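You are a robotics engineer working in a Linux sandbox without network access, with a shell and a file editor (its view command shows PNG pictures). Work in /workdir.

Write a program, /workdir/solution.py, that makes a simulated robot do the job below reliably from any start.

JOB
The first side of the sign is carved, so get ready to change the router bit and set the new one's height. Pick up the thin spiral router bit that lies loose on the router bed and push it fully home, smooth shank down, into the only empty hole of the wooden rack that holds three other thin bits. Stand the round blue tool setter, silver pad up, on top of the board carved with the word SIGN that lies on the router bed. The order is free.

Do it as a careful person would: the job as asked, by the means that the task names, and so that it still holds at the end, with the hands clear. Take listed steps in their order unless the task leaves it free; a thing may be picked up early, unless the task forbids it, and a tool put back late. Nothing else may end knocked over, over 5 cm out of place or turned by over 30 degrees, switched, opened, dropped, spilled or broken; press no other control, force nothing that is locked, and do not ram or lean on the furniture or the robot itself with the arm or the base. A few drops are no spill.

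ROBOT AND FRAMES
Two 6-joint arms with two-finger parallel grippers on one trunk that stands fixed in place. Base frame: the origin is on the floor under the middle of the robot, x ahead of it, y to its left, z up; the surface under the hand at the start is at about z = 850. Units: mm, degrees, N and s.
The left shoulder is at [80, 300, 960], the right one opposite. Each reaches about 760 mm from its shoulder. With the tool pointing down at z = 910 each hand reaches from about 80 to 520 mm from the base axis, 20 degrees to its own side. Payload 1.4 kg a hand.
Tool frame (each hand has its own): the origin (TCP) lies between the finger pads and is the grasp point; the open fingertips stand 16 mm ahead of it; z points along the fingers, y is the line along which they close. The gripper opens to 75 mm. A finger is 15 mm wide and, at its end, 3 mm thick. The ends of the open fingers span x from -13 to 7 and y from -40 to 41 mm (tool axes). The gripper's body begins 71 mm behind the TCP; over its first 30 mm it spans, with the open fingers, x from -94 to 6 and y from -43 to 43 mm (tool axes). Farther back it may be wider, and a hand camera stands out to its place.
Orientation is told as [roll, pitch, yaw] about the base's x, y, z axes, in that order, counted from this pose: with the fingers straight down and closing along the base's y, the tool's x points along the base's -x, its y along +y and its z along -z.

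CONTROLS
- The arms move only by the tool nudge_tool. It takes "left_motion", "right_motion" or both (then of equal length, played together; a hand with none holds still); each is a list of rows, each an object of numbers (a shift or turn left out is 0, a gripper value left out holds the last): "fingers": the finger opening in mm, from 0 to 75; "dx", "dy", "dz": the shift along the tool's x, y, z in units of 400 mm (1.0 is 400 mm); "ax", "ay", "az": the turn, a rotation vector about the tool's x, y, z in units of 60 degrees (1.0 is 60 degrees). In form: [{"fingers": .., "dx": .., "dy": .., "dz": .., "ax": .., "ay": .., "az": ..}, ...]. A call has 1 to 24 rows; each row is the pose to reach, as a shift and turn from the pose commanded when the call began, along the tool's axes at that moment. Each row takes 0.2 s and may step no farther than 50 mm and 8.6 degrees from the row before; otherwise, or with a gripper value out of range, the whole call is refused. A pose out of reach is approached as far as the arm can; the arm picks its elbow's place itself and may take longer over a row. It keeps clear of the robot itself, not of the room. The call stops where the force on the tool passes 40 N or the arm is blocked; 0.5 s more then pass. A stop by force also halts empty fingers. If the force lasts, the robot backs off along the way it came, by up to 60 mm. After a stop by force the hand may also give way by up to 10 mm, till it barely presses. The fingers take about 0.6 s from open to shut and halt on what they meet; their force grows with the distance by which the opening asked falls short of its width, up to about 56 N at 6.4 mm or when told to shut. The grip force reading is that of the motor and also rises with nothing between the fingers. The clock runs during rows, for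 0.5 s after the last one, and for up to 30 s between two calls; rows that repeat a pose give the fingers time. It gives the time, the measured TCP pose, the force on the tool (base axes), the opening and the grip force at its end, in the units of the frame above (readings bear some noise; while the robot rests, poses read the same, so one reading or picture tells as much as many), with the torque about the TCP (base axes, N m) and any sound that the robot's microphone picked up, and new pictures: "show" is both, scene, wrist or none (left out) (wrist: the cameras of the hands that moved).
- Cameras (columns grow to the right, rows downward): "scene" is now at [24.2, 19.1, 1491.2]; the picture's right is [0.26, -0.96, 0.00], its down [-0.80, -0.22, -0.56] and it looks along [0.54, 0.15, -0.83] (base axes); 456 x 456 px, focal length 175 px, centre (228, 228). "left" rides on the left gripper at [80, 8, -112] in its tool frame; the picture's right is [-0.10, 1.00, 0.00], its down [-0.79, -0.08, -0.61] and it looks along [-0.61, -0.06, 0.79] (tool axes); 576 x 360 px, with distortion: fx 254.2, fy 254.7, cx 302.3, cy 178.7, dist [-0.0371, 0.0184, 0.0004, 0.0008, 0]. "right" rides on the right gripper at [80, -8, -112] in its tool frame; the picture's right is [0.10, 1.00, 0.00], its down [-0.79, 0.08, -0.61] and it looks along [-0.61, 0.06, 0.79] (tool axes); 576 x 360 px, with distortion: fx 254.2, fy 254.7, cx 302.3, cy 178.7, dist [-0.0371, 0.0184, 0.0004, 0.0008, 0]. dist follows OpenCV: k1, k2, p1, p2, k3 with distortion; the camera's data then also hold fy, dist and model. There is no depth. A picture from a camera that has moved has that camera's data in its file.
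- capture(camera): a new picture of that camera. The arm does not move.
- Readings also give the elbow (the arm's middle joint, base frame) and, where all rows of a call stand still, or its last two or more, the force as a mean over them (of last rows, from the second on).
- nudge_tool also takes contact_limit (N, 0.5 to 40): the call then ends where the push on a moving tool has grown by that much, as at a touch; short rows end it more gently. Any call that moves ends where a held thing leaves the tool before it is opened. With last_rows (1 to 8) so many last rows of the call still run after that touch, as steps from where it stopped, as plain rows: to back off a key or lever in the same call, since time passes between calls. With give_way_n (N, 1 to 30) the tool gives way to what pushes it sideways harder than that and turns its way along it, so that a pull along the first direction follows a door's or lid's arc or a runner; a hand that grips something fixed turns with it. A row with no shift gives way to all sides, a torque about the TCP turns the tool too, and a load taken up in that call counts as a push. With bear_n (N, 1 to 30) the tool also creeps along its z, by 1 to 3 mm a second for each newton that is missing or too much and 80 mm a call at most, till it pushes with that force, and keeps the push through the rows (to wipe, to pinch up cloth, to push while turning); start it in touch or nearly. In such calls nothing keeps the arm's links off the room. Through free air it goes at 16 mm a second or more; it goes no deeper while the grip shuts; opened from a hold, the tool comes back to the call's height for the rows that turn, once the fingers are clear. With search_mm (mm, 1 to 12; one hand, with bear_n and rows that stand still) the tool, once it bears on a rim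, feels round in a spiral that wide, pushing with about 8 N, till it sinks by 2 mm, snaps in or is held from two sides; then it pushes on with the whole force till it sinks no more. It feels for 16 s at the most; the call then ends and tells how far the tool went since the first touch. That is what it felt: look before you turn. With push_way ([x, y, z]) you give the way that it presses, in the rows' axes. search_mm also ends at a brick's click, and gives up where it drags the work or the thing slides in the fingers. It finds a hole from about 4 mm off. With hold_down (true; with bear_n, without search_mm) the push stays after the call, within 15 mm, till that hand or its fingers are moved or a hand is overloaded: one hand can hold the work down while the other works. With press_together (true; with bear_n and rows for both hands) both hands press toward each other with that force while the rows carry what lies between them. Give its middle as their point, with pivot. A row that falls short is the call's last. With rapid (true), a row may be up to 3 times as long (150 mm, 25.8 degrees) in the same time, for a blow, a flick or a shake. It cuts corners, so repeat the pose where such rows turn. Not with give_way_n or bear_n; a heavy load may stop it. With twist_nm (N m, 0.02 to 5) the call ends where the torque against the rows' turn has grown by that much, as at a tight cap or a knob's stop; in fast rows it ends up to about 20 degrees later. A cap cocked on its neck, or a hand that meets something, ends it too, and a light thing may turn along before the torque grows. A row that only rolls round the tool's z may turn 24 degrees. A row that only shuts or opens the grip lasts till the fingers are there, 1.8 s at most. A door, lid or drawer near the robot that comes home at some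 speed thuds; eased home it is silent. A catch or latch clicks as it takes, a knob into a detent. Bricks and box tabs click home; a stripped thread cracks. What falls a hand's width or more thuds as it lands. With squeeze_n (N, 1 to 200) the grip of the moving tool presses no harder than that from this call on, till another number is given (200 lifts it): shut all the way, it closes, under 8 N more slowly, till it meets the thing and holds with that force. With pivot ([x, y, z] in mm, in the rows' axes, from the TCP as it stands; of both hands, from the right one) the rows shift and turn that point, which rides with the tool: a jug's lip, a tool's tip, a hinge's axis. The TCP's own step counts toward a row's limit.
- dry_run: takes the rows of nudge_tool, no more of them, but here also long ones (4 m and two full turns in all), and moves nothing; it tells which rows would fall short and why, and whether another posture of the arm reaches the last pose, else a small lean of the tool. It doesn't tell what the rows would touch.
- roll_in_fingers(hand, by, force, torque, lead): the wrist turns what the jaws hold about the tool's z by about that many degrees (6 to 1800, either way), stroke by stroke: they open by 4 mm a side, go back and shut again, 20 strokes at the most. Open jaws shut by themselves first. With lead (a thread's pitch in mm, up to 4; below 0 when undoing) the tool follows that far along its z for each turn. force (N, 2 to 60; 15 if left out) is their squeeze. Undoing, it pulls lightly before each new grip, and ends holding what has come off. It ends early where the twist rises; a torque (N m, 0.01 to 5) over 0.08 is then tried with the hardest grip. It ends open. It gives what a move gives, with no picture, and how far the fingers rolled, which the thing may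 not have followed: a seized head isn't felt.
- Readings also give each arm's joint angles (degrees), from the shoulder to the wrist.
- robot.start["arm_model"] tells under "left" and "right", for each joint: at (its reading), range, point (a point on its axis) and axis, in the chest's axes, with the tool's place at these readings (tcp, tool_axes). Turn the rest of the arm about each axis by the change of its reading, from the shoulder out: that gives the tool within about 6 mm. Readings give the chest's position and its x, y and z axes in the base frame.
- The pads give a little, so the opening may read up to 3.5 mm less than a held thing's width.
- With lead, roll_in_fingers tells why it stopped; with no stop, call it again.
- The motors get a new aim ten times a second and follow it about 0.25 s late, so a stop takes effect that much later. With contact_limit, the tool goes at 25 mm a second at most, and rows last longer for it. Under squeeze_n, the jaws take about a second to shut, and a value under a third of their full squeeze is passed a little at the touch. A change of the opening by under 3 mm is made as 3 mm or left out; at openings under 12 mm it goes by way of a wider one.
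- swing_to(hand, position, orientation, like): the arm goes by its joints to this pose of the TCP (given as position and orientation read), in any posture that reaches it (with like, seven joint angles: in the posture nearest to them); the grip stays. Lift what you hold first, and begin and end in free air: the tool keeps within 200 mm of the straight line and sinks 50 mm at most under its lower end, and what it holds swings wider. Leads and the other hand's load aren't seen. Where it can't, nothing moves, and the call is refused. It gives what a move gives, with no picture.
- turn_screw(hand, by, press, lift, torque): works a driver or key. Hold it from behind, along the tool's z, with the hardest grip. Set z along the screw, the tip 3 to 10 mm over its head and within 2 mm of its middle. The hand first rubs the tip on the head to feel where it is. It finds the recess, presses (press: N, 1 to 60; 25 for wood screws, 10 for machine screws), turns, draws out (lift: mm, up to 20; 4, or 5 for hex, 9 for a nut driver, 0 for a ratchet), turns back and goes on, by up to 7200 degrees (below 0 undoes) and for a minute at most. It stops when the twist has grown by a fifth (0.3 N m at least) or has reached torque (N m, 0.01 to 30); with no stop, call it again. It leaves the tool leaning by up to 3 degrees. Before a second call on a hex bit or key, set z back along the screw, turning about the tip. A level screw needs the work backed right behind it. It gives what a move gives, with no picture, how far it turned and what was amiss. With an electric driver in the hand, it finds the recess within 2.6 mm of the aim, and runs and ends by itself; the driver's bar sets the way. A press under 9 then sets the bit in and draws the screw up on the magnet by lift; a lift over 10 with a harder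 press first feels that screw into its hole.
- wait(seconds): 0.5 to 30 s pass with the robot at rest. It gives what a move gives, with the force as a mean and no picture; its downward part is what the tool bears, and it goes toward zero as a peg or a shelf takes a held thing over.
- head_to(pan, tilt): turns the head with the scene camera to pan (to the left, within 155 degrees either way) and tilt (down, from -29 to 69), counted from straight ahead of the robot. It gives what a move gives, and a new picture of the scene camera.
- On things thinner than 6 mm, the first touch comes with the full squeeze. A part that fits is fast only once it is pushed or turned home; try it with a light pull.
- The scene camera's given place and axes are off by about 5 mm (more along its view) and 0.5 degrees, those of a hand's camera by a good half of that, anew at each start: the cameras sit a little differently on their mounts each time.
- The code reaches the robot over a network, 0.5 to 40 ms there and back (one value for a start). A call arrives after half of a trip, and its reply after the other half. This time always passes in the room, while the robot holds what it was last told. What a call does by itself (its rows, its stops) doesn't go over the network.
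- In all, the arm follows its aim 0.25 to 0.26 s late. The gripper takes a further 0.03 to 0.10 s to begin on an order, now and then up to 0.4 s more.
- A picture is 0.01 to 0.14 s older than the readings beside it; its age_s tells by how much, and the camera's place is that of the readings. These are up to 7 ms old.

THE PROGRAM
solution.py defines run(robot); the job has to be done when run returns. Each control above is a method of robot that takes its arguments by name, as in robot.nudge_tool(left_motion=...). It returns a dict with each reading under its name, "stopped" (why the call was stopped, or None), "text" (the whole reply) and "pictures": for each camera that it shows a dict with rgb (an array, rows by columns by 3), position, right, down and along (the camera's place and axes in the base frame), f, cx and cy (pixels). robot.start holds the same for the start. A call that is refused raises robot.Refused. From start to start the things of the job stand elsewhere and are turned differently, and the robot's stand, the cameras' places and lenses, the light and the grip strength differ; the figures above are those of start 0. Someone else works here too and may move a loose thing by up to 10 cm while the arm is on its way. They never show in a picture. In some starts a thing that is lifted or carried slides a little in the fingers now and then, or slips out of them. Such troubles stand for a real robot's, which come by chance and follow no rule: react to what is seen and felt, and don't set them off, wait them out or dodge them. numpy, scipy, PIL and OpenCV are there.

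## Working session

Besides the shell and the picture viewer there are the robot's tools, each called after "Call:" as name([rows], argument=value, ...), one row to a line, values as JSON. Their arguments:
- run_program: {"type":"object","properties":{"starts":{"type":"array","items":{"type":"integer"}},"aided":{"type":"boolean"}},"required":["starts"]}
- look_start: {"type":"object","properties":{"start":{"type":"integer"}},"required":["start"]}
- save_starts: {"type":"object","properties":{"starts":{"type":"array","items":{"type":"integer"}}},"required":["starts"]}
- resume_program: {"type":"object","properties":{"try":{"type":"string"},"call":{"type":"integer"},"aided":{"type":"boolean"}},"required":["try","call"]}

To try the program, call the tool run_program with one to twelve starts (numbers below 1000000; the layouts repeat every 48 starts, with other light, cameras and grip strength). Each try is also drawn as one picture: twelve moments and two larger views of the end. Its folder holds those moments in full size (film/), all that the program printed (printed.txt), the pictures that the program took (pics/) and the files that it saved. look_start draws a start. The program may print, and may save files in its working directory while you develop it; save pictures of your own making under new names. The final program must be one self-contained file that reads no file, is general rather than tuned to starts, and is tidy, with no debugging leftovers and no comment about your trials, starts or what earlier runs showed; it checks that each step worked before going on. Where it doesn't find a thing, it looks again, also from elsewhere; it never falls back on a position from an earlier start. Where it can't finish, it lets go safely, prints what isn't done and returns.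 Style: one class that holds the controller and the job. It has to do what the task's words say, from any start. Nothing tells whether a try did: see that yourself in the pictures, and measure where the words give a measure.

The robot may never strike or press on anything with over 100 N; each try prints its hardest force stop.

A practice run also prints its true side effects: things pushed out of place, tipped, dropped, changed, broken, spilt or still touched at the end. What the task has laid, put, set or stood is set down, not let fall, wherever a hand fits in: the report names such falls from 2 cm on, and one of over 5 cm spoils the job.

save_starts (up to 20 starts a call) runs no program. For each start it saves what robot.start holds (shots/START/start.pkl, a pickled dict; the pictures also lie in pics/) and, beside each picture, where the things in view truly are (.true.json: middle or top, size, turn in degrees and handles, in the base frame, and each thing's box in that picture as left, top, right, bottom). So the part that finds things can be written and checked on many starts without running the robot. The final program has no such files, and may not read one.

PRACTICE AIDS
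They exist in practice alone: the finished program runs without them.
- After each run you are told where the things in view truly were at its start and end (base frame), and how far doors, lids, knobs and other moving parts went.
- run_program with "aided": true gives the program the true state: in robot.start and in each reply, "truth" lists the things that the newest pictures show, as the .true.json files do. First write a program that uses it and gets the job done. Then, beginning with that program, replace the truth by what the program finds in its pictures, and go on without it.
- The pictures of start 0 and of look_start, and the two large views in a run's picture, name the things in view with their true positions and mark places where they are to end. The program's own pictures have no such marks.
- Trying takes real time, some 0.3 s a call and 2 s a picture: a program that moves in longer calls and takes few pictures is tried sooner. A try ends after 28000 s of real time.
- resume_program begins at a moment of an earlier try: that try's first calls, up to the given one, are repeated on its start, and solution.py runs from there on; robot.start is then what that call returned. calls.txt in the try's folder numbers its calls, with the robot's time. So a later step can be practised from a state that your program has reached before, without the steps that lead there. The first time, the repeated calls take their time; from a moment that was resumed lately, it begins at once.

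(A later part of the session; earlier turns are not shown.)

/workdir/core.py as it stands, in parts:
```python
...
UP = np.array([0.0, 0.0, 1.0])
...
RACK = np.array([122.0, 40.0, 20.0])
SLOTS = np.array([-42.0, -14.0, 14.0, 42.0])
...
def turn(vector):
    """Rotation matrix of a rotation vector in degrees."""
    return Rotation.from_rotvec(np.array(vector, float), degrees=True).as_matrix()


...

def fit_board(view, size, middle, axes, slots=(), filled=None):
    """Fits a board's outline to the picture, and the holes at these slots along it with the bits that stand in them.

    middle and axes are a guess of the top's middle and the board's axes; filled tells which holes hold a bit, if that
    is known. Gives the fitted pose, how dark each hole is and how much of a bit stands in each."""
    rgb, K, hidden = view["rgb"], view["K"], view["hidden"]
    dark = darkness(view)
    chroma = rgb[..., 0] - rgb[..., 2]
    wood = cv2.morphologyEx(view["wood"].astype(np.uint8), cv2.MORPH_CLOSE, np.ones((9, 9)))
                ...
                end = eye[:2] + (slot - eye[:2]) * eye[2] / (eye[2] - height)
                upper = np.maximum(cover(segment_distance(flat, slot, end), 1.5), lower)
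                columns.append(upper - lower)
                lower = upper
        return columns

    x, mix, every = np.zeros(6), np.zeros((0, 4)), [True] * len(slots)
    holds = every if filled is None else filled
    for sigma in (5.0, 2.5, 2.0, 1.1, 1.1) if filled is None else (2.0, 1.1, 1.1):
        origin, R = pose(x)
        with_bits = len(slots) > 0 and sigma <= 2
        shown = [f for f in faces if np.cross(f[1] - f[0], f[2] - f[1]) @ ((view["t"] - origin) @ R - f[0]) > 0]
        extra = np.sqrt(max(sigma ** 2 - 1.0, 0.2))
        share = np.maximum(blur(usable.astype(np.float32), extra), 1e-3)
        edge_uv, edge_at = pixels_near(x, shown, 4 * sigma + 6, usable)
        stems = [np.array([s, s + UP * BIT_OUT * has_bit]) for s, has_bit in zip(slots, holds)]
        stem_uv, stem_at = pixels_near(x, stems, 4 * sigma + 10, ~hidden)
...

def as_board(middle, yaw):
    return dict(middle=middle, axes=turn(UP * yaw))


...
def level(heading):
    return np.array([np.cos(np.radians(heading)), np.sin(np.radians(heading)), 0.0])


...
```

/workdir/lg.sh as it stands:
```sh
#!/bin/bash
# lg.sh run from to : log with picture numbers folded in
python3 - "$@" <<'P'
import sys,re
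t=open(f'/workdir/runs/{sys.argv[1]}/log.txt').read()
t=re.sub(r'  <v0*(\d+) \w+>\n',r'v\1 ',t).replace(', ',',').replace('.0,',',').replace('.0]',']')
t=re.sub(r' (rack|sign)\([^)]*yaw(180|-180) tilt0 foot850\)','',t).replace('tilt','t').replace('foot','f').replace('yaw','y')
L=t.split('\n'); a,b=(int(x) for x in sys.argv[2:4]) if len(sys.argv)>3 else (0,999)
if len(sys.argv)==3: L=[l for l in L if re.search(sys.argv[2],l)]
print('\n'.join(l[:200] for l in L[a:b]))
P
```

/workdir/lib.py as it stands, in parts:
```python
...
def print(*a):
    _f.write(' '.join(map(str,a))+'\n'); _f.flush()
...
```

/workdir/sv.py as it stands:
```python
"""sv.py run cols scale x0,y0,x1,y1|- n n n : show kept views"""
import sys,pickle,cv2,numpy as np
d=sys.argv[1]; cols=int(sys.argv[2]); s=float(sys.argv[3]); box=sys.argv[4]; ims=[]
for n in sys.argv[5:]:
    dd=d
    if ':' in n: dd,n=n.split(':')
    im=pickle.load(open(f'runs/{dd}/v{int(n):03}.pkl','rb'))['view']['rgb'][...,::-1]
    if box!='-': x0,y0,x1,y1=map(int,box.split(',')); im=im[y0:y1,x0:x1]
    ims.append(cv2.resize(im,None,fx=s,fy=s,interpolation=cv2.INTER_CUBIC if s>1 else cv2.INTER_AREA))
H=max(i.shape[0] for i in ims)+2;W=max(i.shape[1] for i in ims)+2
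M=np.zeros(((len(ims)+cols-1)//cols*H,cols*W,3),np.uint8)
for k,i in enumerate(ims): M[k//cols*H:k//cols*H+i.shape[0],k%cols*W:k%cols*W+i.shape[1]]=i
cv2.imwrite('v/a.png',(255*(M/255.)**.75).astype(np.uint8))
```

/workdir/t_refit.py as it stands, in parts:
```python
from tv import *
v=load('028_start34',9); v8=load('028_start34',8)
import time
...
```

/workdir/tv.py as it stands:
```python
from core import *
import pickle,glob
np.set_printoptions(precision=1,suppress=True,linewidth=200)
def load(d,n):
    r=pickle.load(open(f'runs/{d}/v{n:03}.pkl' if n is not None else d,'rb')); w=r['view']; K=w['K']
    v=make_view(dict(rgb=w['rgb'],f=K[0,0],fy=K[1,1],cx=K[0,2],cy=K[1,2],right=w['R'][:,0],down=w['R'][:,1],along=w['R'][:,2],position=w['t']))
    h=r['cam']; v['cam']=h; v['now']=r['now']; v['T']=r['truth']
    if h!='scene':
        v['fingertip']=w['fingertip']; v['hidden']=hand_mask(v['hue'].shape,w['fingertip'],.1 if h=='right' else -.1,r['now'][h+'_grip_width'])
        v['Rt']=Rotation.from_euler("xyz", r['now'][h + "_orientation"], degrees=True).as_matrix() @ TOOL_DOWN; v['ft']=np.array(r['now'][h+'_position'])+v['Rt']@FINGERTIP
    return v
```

Call:
run_program(starts=[6], aided=true)

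```text
start 6: the program ran to its end; ended at 474 s after 487 calls; force stops 0; side effects: bit is still touched; picture: runs/032_start6/film.png
truly, at the start (base frame, mm): front bit rack hole top [480.0, -278.0, 854.0], turned 180.0 degrees; tool setter middle [528.0, 107.0, 858.0], turned -98.0 degrees; carved sign middle [463.0, 277.0, 856.0], turned 170.0 degrees; engraving router bit middle [480.0, -306.0, 873.0], turned 180.0 degrees; bit rack middle [480.0, -320.0, 860.0], turned 180.0 degrees; ball-nose router bit middle [480.0, -334.0, 873.0], turned 180.0 degrees; tool setter pad middle [528.0, 107.0, 868.0], slid to -0.0 (shut 0.0, open 3.0); forward jog key middle [620.0, -453.0, 903.0], slid to -0.0 (shut 0.0, open 3.0); left jog key middle [645.0, -426.0, 903.0], slid to -0.0 (shut 0.0, open 3.0); locating pin middle [610.0, -125.0, 876.0], turned -90.0 degrees; collet spanner middle [673.0, -348.0, 852.0], turned 0.0 degrees; hold-down clamp middle [661.0, 171.0, 860.0], turned 91.0 degrees; down jog key middle [616.0, -508.0, 903.0], slid to -0.0 (shut 0.0, open 3.0); locating pin middle [640.0, -125.0, 876.0], turned -90.0 degrees; right jog key middle [645.0, -480.0, 903.0], slid to -0.0 (shut 0.0, open 3.0); back jog key middle [670.0, -453.0, 903.0], slid to -0.0 (shut 0.0, open 3.0)
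truly, at the end (base frame, mm): spiral router bit middle [479.0, -273.0, 913.0], turned -127.0 degrees; front bit rack hole top [482.0, -279.0, 854.0], turned 179.0 degrees; tool setter middle [528.0, 107.0, 858.0], turned -98.0 degrees; carved sign middle [463.0, 277.0, 856.0], turned 170.0 degrees; engraving router bit middle [481.0, -307.0, 873.0], turned 179.0 degrees; bit rack middle [481.0, -321.0, 860.0], turned 179.0 degrees; ball-nose router bit middle [481.0, -335.0, 873.0], turned 179.0 degrees; fine router bit middle [481.0, -363.0, 873.0], turned 179.0 degrees; locating pin middle [610.0, -125.0, 876.0], turned -90.0 degrees; locating pin middle [640.0, -125.0, 876.0], turned -90.0 degrees; collet spanner middle [673.0, -348.0, 852.0], turned 0.0 degrees; pin block middle [655.0, -125.0, 860.0], turned -90.0 degrees; locating pin middle [670.0, -125.0, 876.0], turned -90.0 degrees; marker pen middle [744.0, -228.0, 859.0], turned -84.0 degrees; program dial middle [635.0, -565.0, 909.0], turned to 180.0 degrees (shut 0.0, open 180.0); tool setter pad middle [528.0, 107.0, 868.0], slid to -0.0 (shut 0.0, open 3.0)
truly, parts that move: tool setter pad slides from 0 (shut) to 3 (open) mm: -0 at the start, -0 to -0 on the way, -0 at the end; forward jog key slides from 0 (shut) to 3 (open) mm: -0 at the start, -0 to -0 on the way, -0 at the end; left jog key slides from 0 (shut) to 3 (open) mm: -0 at the start, -0 to -0 on the way, -0 at the end; down jog key slides from 0 (shut) to 3 (open) mm: -0 at the start, -0 to -0 on the way, -0 at the end; right jog key slides from 0 (shut) to 3 (open) mm: -0 at the start, -0 to -0 on the way, -0 at the end; back jog key slides from 0 (shut) to 3 (open) mm: -0 at the start, -0 to -0 on the way, -0 at the end; up jog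 key slides from 0 (shut) to 3 (open) mm: -0 at the start, -0 to -0 on the way, -0 at the end; program dial turns from 0 (shut) to 180 (open) degrees: 180 at the start, 180 to 180 on the way, 180 at the end
```

```bash
cd /workdir && ./lg.sh 032_start6 '^k |before|first|TROU|lying|pinched|deep|\] d[0-9]|rack \[' | cut -c1-150 | head -48
```

```text
v2 rack [[488.1,-315.2,869.9],[0.51,0.61,0.67,-0.03],[0.84,0.77,0.79,0.75],-0.045]
TROUBLE the fingers didn't get astride the bit
v5 rack [[492,-316.2,871.6],[0.41,0.61,0.7,-0.03],[0.8,0.73,0.76,0.74],-0.044]
TROUBLE the fingers didn't get astride the bit
v8 rack [[494.6,-316.6,872.3],[0.49,0.64,0.68,-0.06],[0.8,0.78,0.76,0.82],-0.046]
lying [[4.6,0.29,-6.4],[-23.19,1.05,19.18]]
 [138s] pinched ft [418.8,-69.9,854.2] [2.7,-37.9,-41.8] w 1.4  bit(433,-93,852 y53 t90 f849)
v15 v16 rack [[474.8,-314.7,869],[-0.08,-0.07,-0.04,-0.06],[0.04,0.03,0,0.01],-0.026]
 [144s] d0 ft [457.5,-267.7,907.7] [0.1,-38.3,-4.5] w 1.4  bit(470,-271,896 y91 t95 f892)
deep off [13.67,1.72,6.58] [-0.42,-6.98,1.85]
 [147s] d1 ft [471.8,-268.6,886.6] [0.4,-38.6,-4.8] w 1.4  bit(484,-272,875 y91 t95 f871)
deep off [6.83,0.63,0.72] [0.02,0.69,0.16]
 [149s] d1 ft [464,-269.9,884.7] [0.4,-45.8,-2.8] w 1.4  bit(477,-273,873 y88 t86 f869)
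deep off [-0.53,0.13,-0.22]
 [153s] d2 ft [456.1,-270.5,883.8] [0.1,-44.9,-2.2] w 1.4  bit(469,-274,872 y89 t87 f869)
v20  [155s] d3 ft [456.1,-270.2,883.8] [0.3,-44.9,-2.4] w 12.4  bit(470,-274,871 y90 t90 f869)
deep off [1.73,1.07,-4.09]
 [158s] d4 ft [457,-270.5,880.3] [0.3,-44.8,-2.4] w 12.4  bit(470,-274,871 y90 t90 f869)
v22  [160s] d5 ft [457.4,-270.5,880.5] [0.3,-44.9,-2.4] w 1.4  bit(470,-273,872 y90 t90 f869)
v23  [163s] d6 ft [455.6,-271.2,911.3] [0.1,-44,-2.3] w 1.4  bit(468,-273,902 y91 t91 f899)
v24 rack [[470.8,-305.8,866.8],[0.42,0.63,0.73,0.09],[0.7,0.5,0.24,-0.19],-0.044]
v25 rack [[471.4,-309.6,871.5],[0.49,0.68,0.76,0.75],[0.76,0.57,0.35,0],-0.042]
before [179,[482,-275],[-10.6,45.9,109]]
first [178,[483,-272],[-13.5,46,106.9]]
k 0.0 [177,[484,-272],[-14.7,45.5,106.4]] 0.4,0.5,2.3 0.2,0.4,2.0 0.2,0.5,0.9 0.5,0.5,0.8 0.5,0.7,0.8 1,0.8,0.6
k 0.0 [177,[483,-272],[-14.2,45.4,106.7]] -0.3,0.5,2.9 0.1,0.2,2.0 0.4,-0.4,0.7 -0,-0.1,0.5 0.5,-0.2,0.5 0.5,0.3,0.4
k 0.0 [178,[483,-272],[-13.7,45.5,106.8]] -0.4,-0.5,2.1 -0.2,-0.2,0.8 -0.2,-0.1,0.7 -0.6,0,0.5 0.2,0.2,0.5
k 0.0 [177,[483,-271],[-14.1,45.4,106.9]] -0.3,0.5,2.9 -0.5,0.9,2.7 -0.4,0.1,1.3 0.1,0.4,1.3 0.1,0.4,1.1 0.7,0.6,0.9
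k 0.0 [177,[483,-271],[-13.9,45.1,106.9]] -0.2,-0.1,2.9 0.1,-0.5,1.6 -0.4,-0.4,0.9 0,0.1,0.9 -0.1,0.2,0.7 0.1,0.3,0.6
k 0.0 [178,[483,-272],[-13.7,45.3,106.6]] -0,-0.4,2.1 -0,-0.4,2.0 0.1,-0.1,0.8 1,-0.4,0.6 -0,0.4,0.7 0.2,0.4,0.6
k 0.0 [177,[484,-271],[-14,45.2,106.7]] -0.1,0.6,2.8 -0.2,-0.3,1.7 -0.4,-0.2,0.8 0,-0.3,0.8 -0,-0.2,0.6 0.5,1.3,0.9
k 0.0 [178,[483,-272],[-14,45.5,106.8]] -0.6,0.4,1.8 0.1,0.2,1.3 0.3,0.5,0.8 0.4,0.7,0.8 0.5,0.7,0.7 0.1,1,0.6
k 0.0 [177,[483,-271],[-14.6,45.3,106.3]] -0.3,0.9,3.0 0,-0.7,1.3 0.2,-0.2,1.0 -0.2,0.1,0.9 0.2,0.1,0.7 0.5,0.1,0.6
k 0.0 [177,[483,-271],[-14,45.3,106.8]] -0.6,0.2,3.2 -0.3,1,2.3 0.4,-0,0.9 0.8,-0,0.6 0.6,0.1,0.7 -0.1,0.6,0.6
k 0.0 [178,[482,-271],[-13.6,45.4,107.1]] -0.3,0.5,2.3 -0.3,-0.3,1.0 0.2,-0.3,0.9 0.1,-0.3,0.7 0.1,-0.1,0.6
k 0.0 [178,[483,-271],[-14.1,45.5,106.6]] 0,0.3,3.2 -0.3,0.5,1.0 -0.2,0.4,0.6 0.8,-0,0.8 0.6,0.3,0.8 0.3,0.5,0.8
k 0.0 [177,[483,-271],[-14.2,45,106.5]] 0,-0.1,2.7 0.2,-0.4,1.8 0.1,-0.5,0.8 0,0.6,0.8 -0.1,0.6,0.7 0,0.8,0.6
k 0.0 [177,[484,-271],[-14.6,45.5,106.1]] 0.3,0.1,3.2 0.2,0,1.4 0.2,0.2,0.9 0.2,1,1.0 0.6,1,1.0 1.1,1.2,1.0
k 0.0 [178,[483,-271],[-13.6,45.4,107]] 0.8,0,2.2 -0.2,-0,1.4 -0.1,0.1,0.7 0.9,-0,0.7 -0.1,0.6,0.4 0.1,0.6,0.3
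k 0.0 [178,[483,-271],[-13.9,45.4,106.6]] 0.2,0.8,2.9 0.2,-0.1,1.5 0.1,-0,0.6 -0,0.1,0.6 0,0.2,0.5 0.1,0.4,0.5
k 0.0 [177,[483,-272],[-14.5,45.5,106.3]] 0,0.3,2.3 -0,0.3,2.3 -0.1,-0.3,1.0 -0.2,0,0.7 0.3,-0.1,0.7 0,0.1,0.6
k 0.0 [177,[484,-271],[-14.4,44.9,106.5]] 0.3,0.8,3.0 0.2,-0.1,1.7 0,0.2,0.9 0.1,0.2,1.1 0.6,0.9,0.8 0.5,1.1,0.5
```

```bash
cd /workdir && ./lg.sh 032_start6 3 22 | grep -v press | cut -c1-170; python3 sv.py 032_start6 3 1.5 150,40,450,230 4 7 16 17 19 20 21 22 23
```

```text
search None [[490.4,-171.5,851.6]]
v3 close look [[462.5,-164.6,851.6,501.1,-167.3,851.6]]
flutes 1.335
v4  [37s] at bit ft [469.7,-164.7,861.8] [0.9,-39.4,-4.7] w 25.7  bit(430,-96,851 y55 t90 f849)
TROUBLE the fingers didn't get astride the bit
 [37s] trouble ft [469.7,-164.7,861.8] [0.9,-39.4,-4.7] w 25.7  bit(430,-96,851 y55 t90 f849)
rack places [[488.1,-315.2,869.9]]
range 0.942 150.035
v5 rack [[492,-316.2,871.6],[0.41,0.61,0.7,-0.03],[0.8,0.73,0.76,0.74],-0.044]
search None [[462.8,-78.6,851.6]]
v6 close look [[427.5,-62.3,851.6,457.3,-87.4,851.6],[607.8,-138,851.6,615.1,-96.5,851.6]]
flutes 1.252
v7  [66s] at bit ft [433.3,-67.1,855.7] [1.8,-39.1,-41.3] w 25.9  bit(430,-96,851 y55 t90 f849)
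TROUBLE the fingers didn't get astride the bit
 [66s] trouble ft [433.3,-67.1,855.7] [1.8,-39.1,-41.3] w 25.9  bit(430,-96,851 y55 t90 f849)
rack places [[492,-316.2,871.6]]
range 0.966 149.715
```

View /workdir/v/a.png

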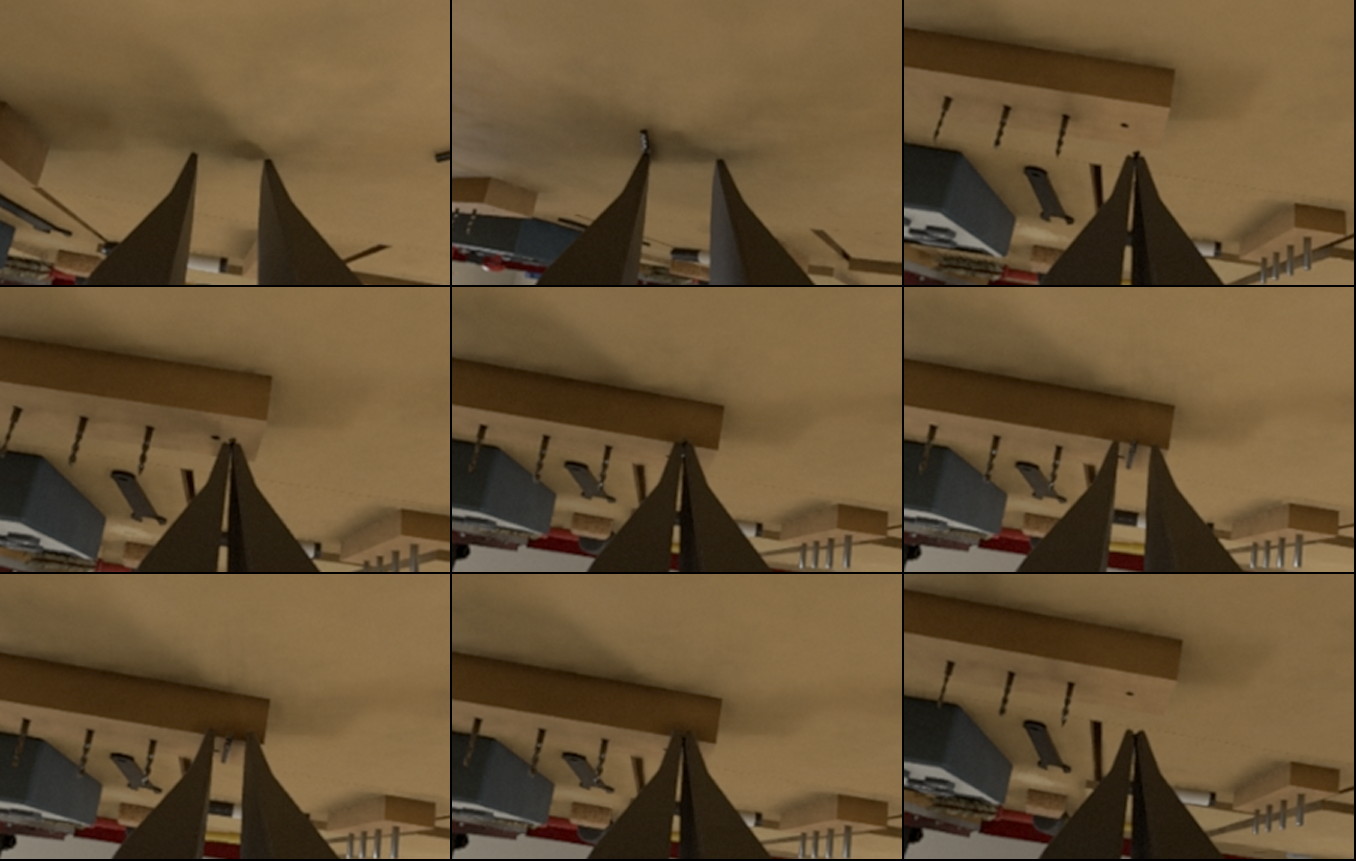

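```bash
cd /workdir && cp -r src old/src_corner && cat > t_basin.py <<'E'
from tv import *
import core,time,sys
src=open('core.py').read()
a=src.index('def fit_board'); b=src.index('def as_board')
for sig in ('(2.0, 1.1, 1.1)','(5.0, 2.5, 2.0, 1.1, 1.1)'):
    ns=dict(vars(core)); exec(src[a:b].replace('else (2.0, 1.1, 1.1)','else '+sig),ns); fb=ns['fit_board']
    for run,n,m in (('032_start6',16,[481,-314,877]),('032_start6',19,[481,-314,883]),('028_start34',9,[625,-260,884])):
        v=load(run,n); F=[True,True,True,False]; best=None
        for o in [np.zeros(3)]+[v['R'][:,:2]@(10*level(h)[:2]) for h in range(0,360,60)]:
            r=fb(v,RACK,m+o,turn(UP*90),SLOTS,F)
            if r and (best is None or r['stems'][:3].min()>best['stems'][:3].min()): best=r
        best=fb(v,RACK,best['middle'],best['axes'],SLOTS,F); print(sig,n,best['middle'],np.degrees(best['axes'][:2,2]),best['stems'].round(2).tolist(),round(best['tint'],3))
        t=time.time()
        for rad in (6,12,18):
            s=''
            for h in range(0,360,60):
                r=fb(v,RACK,best['middle']+v['R'][:,:2]@(rad*level(h)[:2]),turn(UP*90),SLOTS,F)
                s+=' %4.1f%s'%(np.linalg.norm(r['middle']-best['middle']),'+' if r['tint']<-.025 and r['stems'][:3].min()>.25 else '-') if r else ' None'
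            print('  ',rad,s)
        print('   t',(time.time()-t)/18)
E
python3 t_basin.py
```

```text
(2.0, 1.1, 1.1) 16 [ 482.4 -316.   878.9] [-3.6 -4.8] [0.62, 0.72, 0.75, 0.0] -0.041
   6   0.0+ 14.7-  0.1+  0.1+  0.1+  0.0+
   12   0.0+ 30.0- 50.8- 38.7- 15.0- 11.5-
   18   0.0+ 38.7- 22.7- 36.9- 13.4- 13.4-
   t 0.7730398840374417
(2.0, 1.1, 1.1) 19 [ 480.1 -317.3  880.8] [-2.9 -5.4] [0.4, 0.64, 0.63, -1.14] -0.03
   6   6.4- 11.2-  0.1+ 17.1-  0.3+  0.9+
   12  16.0- 30.5- 13.2- 20.2- 11.4- 22.3-
   18  13.4- 36.2- 25.7- 22.8- 24.6- 15.6-
   t 0.8060077958636813
(2.0, 1.1, 1.1) 9 [ 626.1 -263.7  878.1] [-2.7  2.2] [0.45, 0.52, 0.63, 0.0] -0.04
   6   0.1+  0.5+  0.2+  0.1+  0.0+  0.0+
   12   1.0+ 14.0+  6.4+ 21.2-  0.0+  0.0+
   18  18.4- 45.7- 27.8- 20.1- 20.4- 18.9-
   t 0.48277057541741264
(5.0, 2.5, 2.0, 1.1, 1.1) 16 [ 482.4 -316.   878.9] [-3.6 -4.8] [0.62, 0.72, 0.75, 0.0] -0.041
   6   0.0+  0.0+  0.0+  0.0+  0.0+  0.0+
   12   0.0+  0.0+  0.0+  0.0+ 13.4- 13.4-
   18   0.0+  0.0+  0.0+  0.0+ 13.4- 13.4-
   t 0.5267591608895196
(5.0, 2.5, 2.0, 1.1, 1.1) 19 [ 480.1 -317.3  880.8] [-3.  -5.4] [0.39, 0.64, 0.63, -1.13] -0.03
   6   0.0+  0.0+  0.0+  0.0+  0.0+  0.0+
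   12   0.0+  0.0+  0.0+  0.0+  0.0+ 13.5-
   18   0.0+  0.0+ 13.1-  0.0+ 13.5- 13.5-
   t 0.7135266462961832
(5.0, 2.5, 2.0, 1.1, 1.1) 9 [ 626.2 -263.8  877.9] [-2.8  2.3] [0.45, 0.52, 0.63, 0.0] -0.04
   6   0.2+  0.1+  0.1+  0.1+  0.2+  0.2+
   12   0.2+  0.1+  0.1+  0.1+  0.2+  0.3+
   18   0.2+ 96.4-  0.0+ 16.6-  0.3+  0.3+
   t 0.46921507517496747
```

```bash
cd /workdir && ls && ls src && cat mk.sh && cat src/a_vision.py
```

```text
cam.py
core.py
crop.py
dev.py
e1.py
e2.py
e3.py
e4.py
e5.py
e6.py
e7.py
e8.py
ed.py
kin.py
last.sh
lg.sh
lib.py
log.txt
mk.sh
mk2.sh
mont.py
motion.py
old
pics
pk.py
runs
shots
slit.py
solution.py
src
start0
strips.pkl
sv.py
t1.py
t10.py
t11.py
t12.py
t13.py
t14.py
t15.py
t16.py
t17.py
t18.py
t19.py
t2.py
t20.py
t21.py
t22.py
t23.py
t24.py
t25.py
t26.py
t27.py
t28.py
t29.py
t3.py
t4.py
t5.py
t6.py
t7.py
t8.py
t9.py
t_basin.py
t_box.py
t_range.py
t_refit.py
t_sign.py
tab.py
tv.py
up.py
v
vis.py
vis_old.py
a_vision.py
b_vision.py
c_arm.py
d_job.py
only_bit.py
x_deep.py
x_peck.py
z_dev.py
#!/bin/bash
cat src/a_vision.py src/b_vision.py src/c_arm.py > core.py
if [ "$1" = final ]; then cat core.py src/d_job.py | grep -vE '^\s*(log|rep|keep)\(' > solution.py
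else cat core.py src/d_job.py src/z_dev.py $1 > solution.py; fi
python3 -c "import ast;ast.parse(open('solution.py').read())"
"""Racks the loose router bit and stands the tool setter on the carved sign.

The left hand moves the setter. The right hand pinches the bit near its cutting end and swings it upright against the
bed's front edge, so that the hand's camera sees both the shank's end and the hole while the bit is lowered.
"""
from itertools import product

import cv2
import numpy as np
from scipy.optimize import least_squares
from scipy.spatial.transform import Rotation
from scipy.special import ndtr

UP = np.array([0.0, 0.0, 1.0])
BED = 850.0
RACK = np.array([122.0, 40.0, 20.0])
SLOTS = np.array([-42.0, -14.0, 14.0, 42.0])
BIT_OUT = 22.0
BIT_LENGTH, BIT_RADIUS = 38.0, 1.6
FLUTE_PITCHES = np.array([4.6, 5.2])
HOLE_DEPTH, HOLE_RADIUS = 16.0, 2.0
SIGN = np.array([221.0, 192.0, 12.0])
SETTER_RINGS = np.array([[27.0, 0.0], [27.0, 9.0], [21.0, 16.0], [17.0, 20.0]])

TOOL_DOWN = np.diag([-1.0, 1.0, -1.0])
JOINTS = [0, 1, 3, 4, 5, 6]
JOINT_MARGIN = np.array([5.0, 5.0, 19.0, 4.0, 5.0, 5.0])
FINGERTIP = np.array([5.6, 0.0, 16.0])
CAMERA_CORNER = np.array([97.0, 0.0, -99.0])
CLEAR_HEIGHT = BED + 85.0
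PARKING = {"left": ([170.0, 470.0, 1000.0], 60.0), "right": ([190.0, -460.0, 1000.0], -55.0)}
PICK_LEAN, PINCH_AT, EASED_GRIP, PECKS = 38.0, 7.0, 15.0, 28


def unit(v):
    return np.asarray(v, float) / np.linalg.norm(v)


def turn(vector):
    """Rotation matrix of a rotation vector in degrees."""
    return Rotation.from_rotvec(np.array(vector, float), degrees=True).as_matrix()


def turn_of(matrix):
    return Rotation.from_matrix(matrix).as_rotvec(degrees=True)


def blur(image, sigma):
    return cv2.GaussianBlur(image, (0, 0), sigma)


def make_view(picture):
    """A picture freed of distortion, with its lens K, axes R and place t."""
    K = np.array([[picture["f"], 0, picture["cx"]], [0, picture.get("fy", picture["f"]), picture["cy"]], [0, 0, 1.0]])
    rgb = np.asarray(picture["rgb"], np.float32)
    if "dist" in picture:
        maps = cv2.initUndistortRectifyMap(K, np.array(picture["dist"], float), None, K, rgb.shape[1::-1], cv2.CV_32FC1)
        rgb = cv2.remap(rgb, *maps, cv2.INTER_CUBIC, borderMode=cv2.BORDER_REPLICATE).clip(0, 255)
    R = Rotation.from_matrix(np.array([picture["right"], picture["down"], picture["along"]], float).T).as_matrix()
    soft = blur(rgb, 1.0)
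    chroma = soft[..., 0] - soft[..., 2]
    hue = (soft[..., 1] - soft[..., 2]) / np.maximum(chroma, 1)
    wood = (chroma > 0.3 * soft[..., 0]) & (chroma > 25) & (hue > 0.35) & (hue < 0.85)
    return dict(rgb=rgb, K=K, R=R, t=np.array(picture["position"], float), hue=hue, wood=wood, hidden=np.zeros_like(wood))


def project(view, points):
    p = (np.asarray(points, float) - view["t"]) @ view["R"] @ view["K"].T
    return p[..., :2] / np.maximum(p[..., 2:], 1e-3)


def rays(view, pixels):
    pixels = np.asarray(pixels, float)
    return np.concatenate([pixels, np.ones_like(pixels[..., :1])], -1) @ np.linalg.inv(view["K"]).T @ view["R"].T


def on_level(view, pixels, z):
    d = rays(view, pixels)
    return view["t"] + d * (z - view["t"][2]) / np.minimum(d[..., 2:], -1e-3)


def plan(view, image, z, centre, half, step, yaw=0.0):
    """The image as seen from above on the level z, and the place of each of its cells."""
    k = np.arange(-half, half + step / 2, step)
    grid = np.stack([*np.meshgrid(k, k), np.zeros((len(k), len(k)))], -1) @ turn(UP * yaw).T + [centre[0], centre[1], z]
    uv = project(view, grid).astype(np.float32)
    return cv2.remap(image.astype(np.float32), uv, None, cv2.INTER_LINEAR), grid


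def find_boards(view, size, tint, centre, half, seen=0.6):
    """Boards of this size whose wood is yellower (tint 1) or redder (tint -1) than all round them.

    Gives (contrast, middle of the top, yaw of the long side), the clearest first."""
    if view["wood"].sum() < 500:
        return []
    step, rim = max(2.0, size[1] / 25), 14.0
    weight = cv2.erode((view["wood"] & ~view["hidden"]).astype(np.float32), np.ones((3, 3)))
    value = np.clip(tint * (view["hue"] - np.median(view["hue"][view["wood"]])), -0.1, 0.1) * weight
    layers = np.dstack([value, weight])
    found = []
    for yaw in range(0, 180, 5):
        top, grid = plan(view, layers, BED + 0.75 * size[2], centre, half + size[0] / 2 + 2 * rim, step, yaw)

        def box(length, width, x, y):
            mean = cv2.blur(top, (int(length / step) | 1, int(width / step) | 1))
            mean = np.roll(mean, (-round(y / step), -round(x / step)), (0, 1))
            return mean[..., 0] / np.maximum(mean[..., 1], 0.05), mean[..., 1]

        inside, share = box(size[0], size[1], 0, 0)
        sides = [box(rim, size[1], s * (size[0] + rim + 8) / 2, 0) for s in (-1, 1)]
        sides += [box(size[0], rim, 0, s * (size[1] + rim + 8) / 2) for s in (-1, 1)]
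        steps = np.array([np.where(part > 0.25, inside - outside, 0.0) for outside, part in sides])
        score = (steps.min(0) + steps.mean(0)) / 2 * np.clip((share - seen) / 0.1, 0, 1)
        score[np.linalg.norm(grid[..., :2] - centre[:2], axis=-1) > half] = 0
        peaks = (score == cv2.dilate(score, np.ones((9, 9)))) & (score > 0.008)
        found += [(float(s), np.array([p[0], p[1], BED + size[2]]), float(yaw)) for s, p in zip(score[peaks], grid[peaks])]
    boards = []
    for board in sorted(found, key=lambda b: -b[0]):
        if all(np.linalg.norm(board[1] - other[1]) > 0.6 * size[0] for other in boards):
            boards.append(board)
    return boards


def darkness(view, size=13):
    """How much darker than the wood round them thin things are, from 0 to 1."""
    level = view["rgb"][..., 0] + view["rgb"][..., 1]
    shape = cv2.getStructuringElement(cv2.MORPH_ELLIPSE, (size, size))
    ground = blur(cv2.morphologyEx(blur(level, 1.0), cv2.MORPH_CLOSE, shape), 1.0)
    return 1 - level / np.maximum(ground, 20)


def segment_distance(points, a, b):
    along = np.clip((points - a) @ (b - a) / max((b - a) @ (b - a), 1e-9), 0, 1)
    return np.linalg.norm(points - a - along[:, None] * (b - a), axis=1)


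def explain(columns, values):
    """What is left of the values after the best mix of the columns, and that mix."""
    A = np.array(columns).T
    mix = np.linalg.solve(A.T @ A + 1e-3 * np.eye(A.shape[1]), A.T @ values)
    return values - A @ mix, mix


def fit_board(view, size, middle, axes, slots=(), filled=None):
    """Fits a board's outline to the picture, and the holes at these slots along it with the bits that stand in them.

    middle and axes are a guess of the top's middle and the board's axes; filled tells which holes hold a bit, if that
    is known. Gives the fitted pose, how dark each hole is and how much of a bit stands in each."""
    rgb, K, hidden = view["rgb"], view["K"], view["hidden"]
    dark = darkness(view)
    chroma = rgb[..., 0] - rgb[..., 2]
    wood = cv2.morphologyEx(view["wood"].astype(np.uint8), cv2.MORPH_CLOSE, np.ones((9, 9)))
    usable = ~hidden & (cv2.erode(wood, np.ones((3, 3))) > 0)
    if usable.sum() < 2000:
        return None
    tint = (rgb[..., 1] - rgb[..., 2] - np.median(view["hue"][usable]) * chroma) / np.median(chroma[usable])
    ring = np.array([[1, 1, 0], [-1, 1, 0], [-1, -1, 0], [1, -1, 0]]) * size / 2
    faces = [ring] + [np.array([p, p - size[2] * UP, q - size[2] * UP, q]) for p, q in zip(ring, np.roll(ring, -1, 0))]
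    slots = np.outer(slots, [1, 0, 0])
    pose = lambda x: (middle + x[:3], turn(x[3:]) @ axes)

    def pixels_near(x, outlines, width, mask):
        origin, R = pose(x)
        canvas = np.zeros(mask.shape, np.uint8)
        for outline in outlines:
            line = np.round(project(view, origin + outline @ R.T)).clip(-2000, 2000).astype(np.int32)
            cv2.polylines(canvas, [line], True, 1, int(width))
        v, u = np.nonzero((canvas > 0) & mask)
        return np.column_stack([u, v]).astype(float), (v, u)

    def face_columns(x, uv, shown, sigma):
        origin, R = pose(x)
        ramp = (uv - uv.mean(0)) / 100
        columns = [np.ones(len(uv)), ramp[:, 0], ramp[:, 1]]
        for face in shown:
            quad = project(view, origin + face @ R.T)
            edge = np.roll(quad, -1, 0) - quad
            normal = np.column_stack([edge[:, 1], -edge[:, 0]]) / (np.linalg.norm(edge, axis=1)[:, None] + 1e-9)
            c = ndtr((uv @ normal.T - (quad * normal).sum(1)) / sigma)
            cover = np.maximum(c[:, 0] + c[:, 2] - 1, 0) * np.maximum(c[:, 1] + c[:, 3] - 1, 0)
            columns += [cover] + ([cover * ramp[:, 0], cover * ramp[:, 1]] if face is ring else [])
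        return columns

    def bit_columns(x, uv, sigma, filled):
        origin, R = pose(x)
        eye, d = (view["t"] - origin) @ R, rays(view, uv) @ R
        flat = eye[:2] - d[:, :2] * eye[2] / np.minimum(d[:, 2:], -1e-3)
        soft = sigma * np.linalg.norm(eye) / K[0, 0]
        cover = lambda r, radius: ndtr((radius - r) / soft) - ndtr((-radius - r) / soft)
        columns = [np.ones(len(uv))]
        for slot, has_bit in zip(slots[:, :2], filled):
            lower = cover(np.linalg.norm(flat - slot, axis=1), HOLE_RADIUS)
            columns.append(lower)
            for height in (7, 14, 20) if has_bit else ():
                end = eye[:2] + (slot - eye[:2]) * eye[2] / (eye[2] - height)
                upper = np.maximum(cover(segment_distance(flat, slot, end), 1.5), lower)
                columns.append(upper - lower)
                lower = upper
        return columns

    x, mix, every = np.zeros(6), np.zeros((0, 4)), [True] * len(slots)
    holds = every if filled is None else filled
    for sigma in (5.0, 2.5, 2.0, 1.1, 1.1) if filled is None else (2.0, 1.1, 1.1):
        origin, R = pose(x)
        with_bits = len(slots) > 0 and sigma <= 2
        shown = [f for f in faces if np.cross(f[1] - f[0], f[2] - f[1]) @ ((view["t"] - origin) @ R - f[0]) > 0]
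        extra = np.sqrt(max(sigma ** 2 - 1.0, 0.2))
        share = np.maximum(blur(usable.astype(np.float32), extra), 1e-3)
        edge_uv, edge_at = pixels_near(x, shown, 4 * sigma + 6, usable)
        stems = [np.array([s, s + UP * BIT_OUT * has_bit]) for s, has_bit in zip(slots, holds)]
        stem_uv, stem_at = pixels_near(x, stems, 4 * sigma + 10, ~hidden)
        if len(edge_uv) < 300 or len(stem_uv) < 15 * len(slots):
            return None
        thin = max(1, int(sigma))
        edge_uv, edge_value = edge_uv[::thin], (blur(tint * usable, extra) / share)[edge_at][::thin]
        stem_value = blur(dark, extra)[stem_at]

        def misfit(x):
            parts = [explain(face_columns(x, edge_uv, shown, sigma), edge_value)[0] / 0.03]
            if with_bits:
                parts.append(explain(bit_columns(x, stem_uv, sigma, holds), stem_value)[0] / 0.12)
            return np.concatenate(parts + [x[2:5] / ([6.0, 3.0, 3.0] if sigma <= 2 else [2.0, 0.7, 0.7])])

        x = least_squares(lambda y: misfit(y - 100), x + 100, diff_step=2e-4, max_nfev=12, xtol=1e-4).x - 100
        if with_bits:
            probe_uv, probe_at = pixels_near(x, [np.array([s, s + UP * BIT_OUT]) for s in slots], 14, ~hidden)
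            if len(probe_uv) < 60:
                return None
            mix = explain(bit_columns(x, probe_uv, sigma, every), blur(dark, extra)[probe_at])[1][1:].reshape(-1, 4)
            if filled is None:
                holds = list(mix[:, 1:3].mean(1) > 0.2)
    origin, R = pose(x)
    contrast = explain(face_columns(x, edge_uv, shown, sigma), edge_value)[1][3]
    return dict(middle=origin, axes=R, holes=mix[:, 0], stems=mix[:, 1:3].mean(1), tint=contrast)


def as_board(middle, yaw):
    return dict(middle=middle, axes=turn(UP * yaw))


def levelling(board):
    """The turn that takes the error of the arm's readings out of a view, told from a board that lies level."""
    return turn(np.degrees(np.cross(board["axes"][:, 2], UP)))
```

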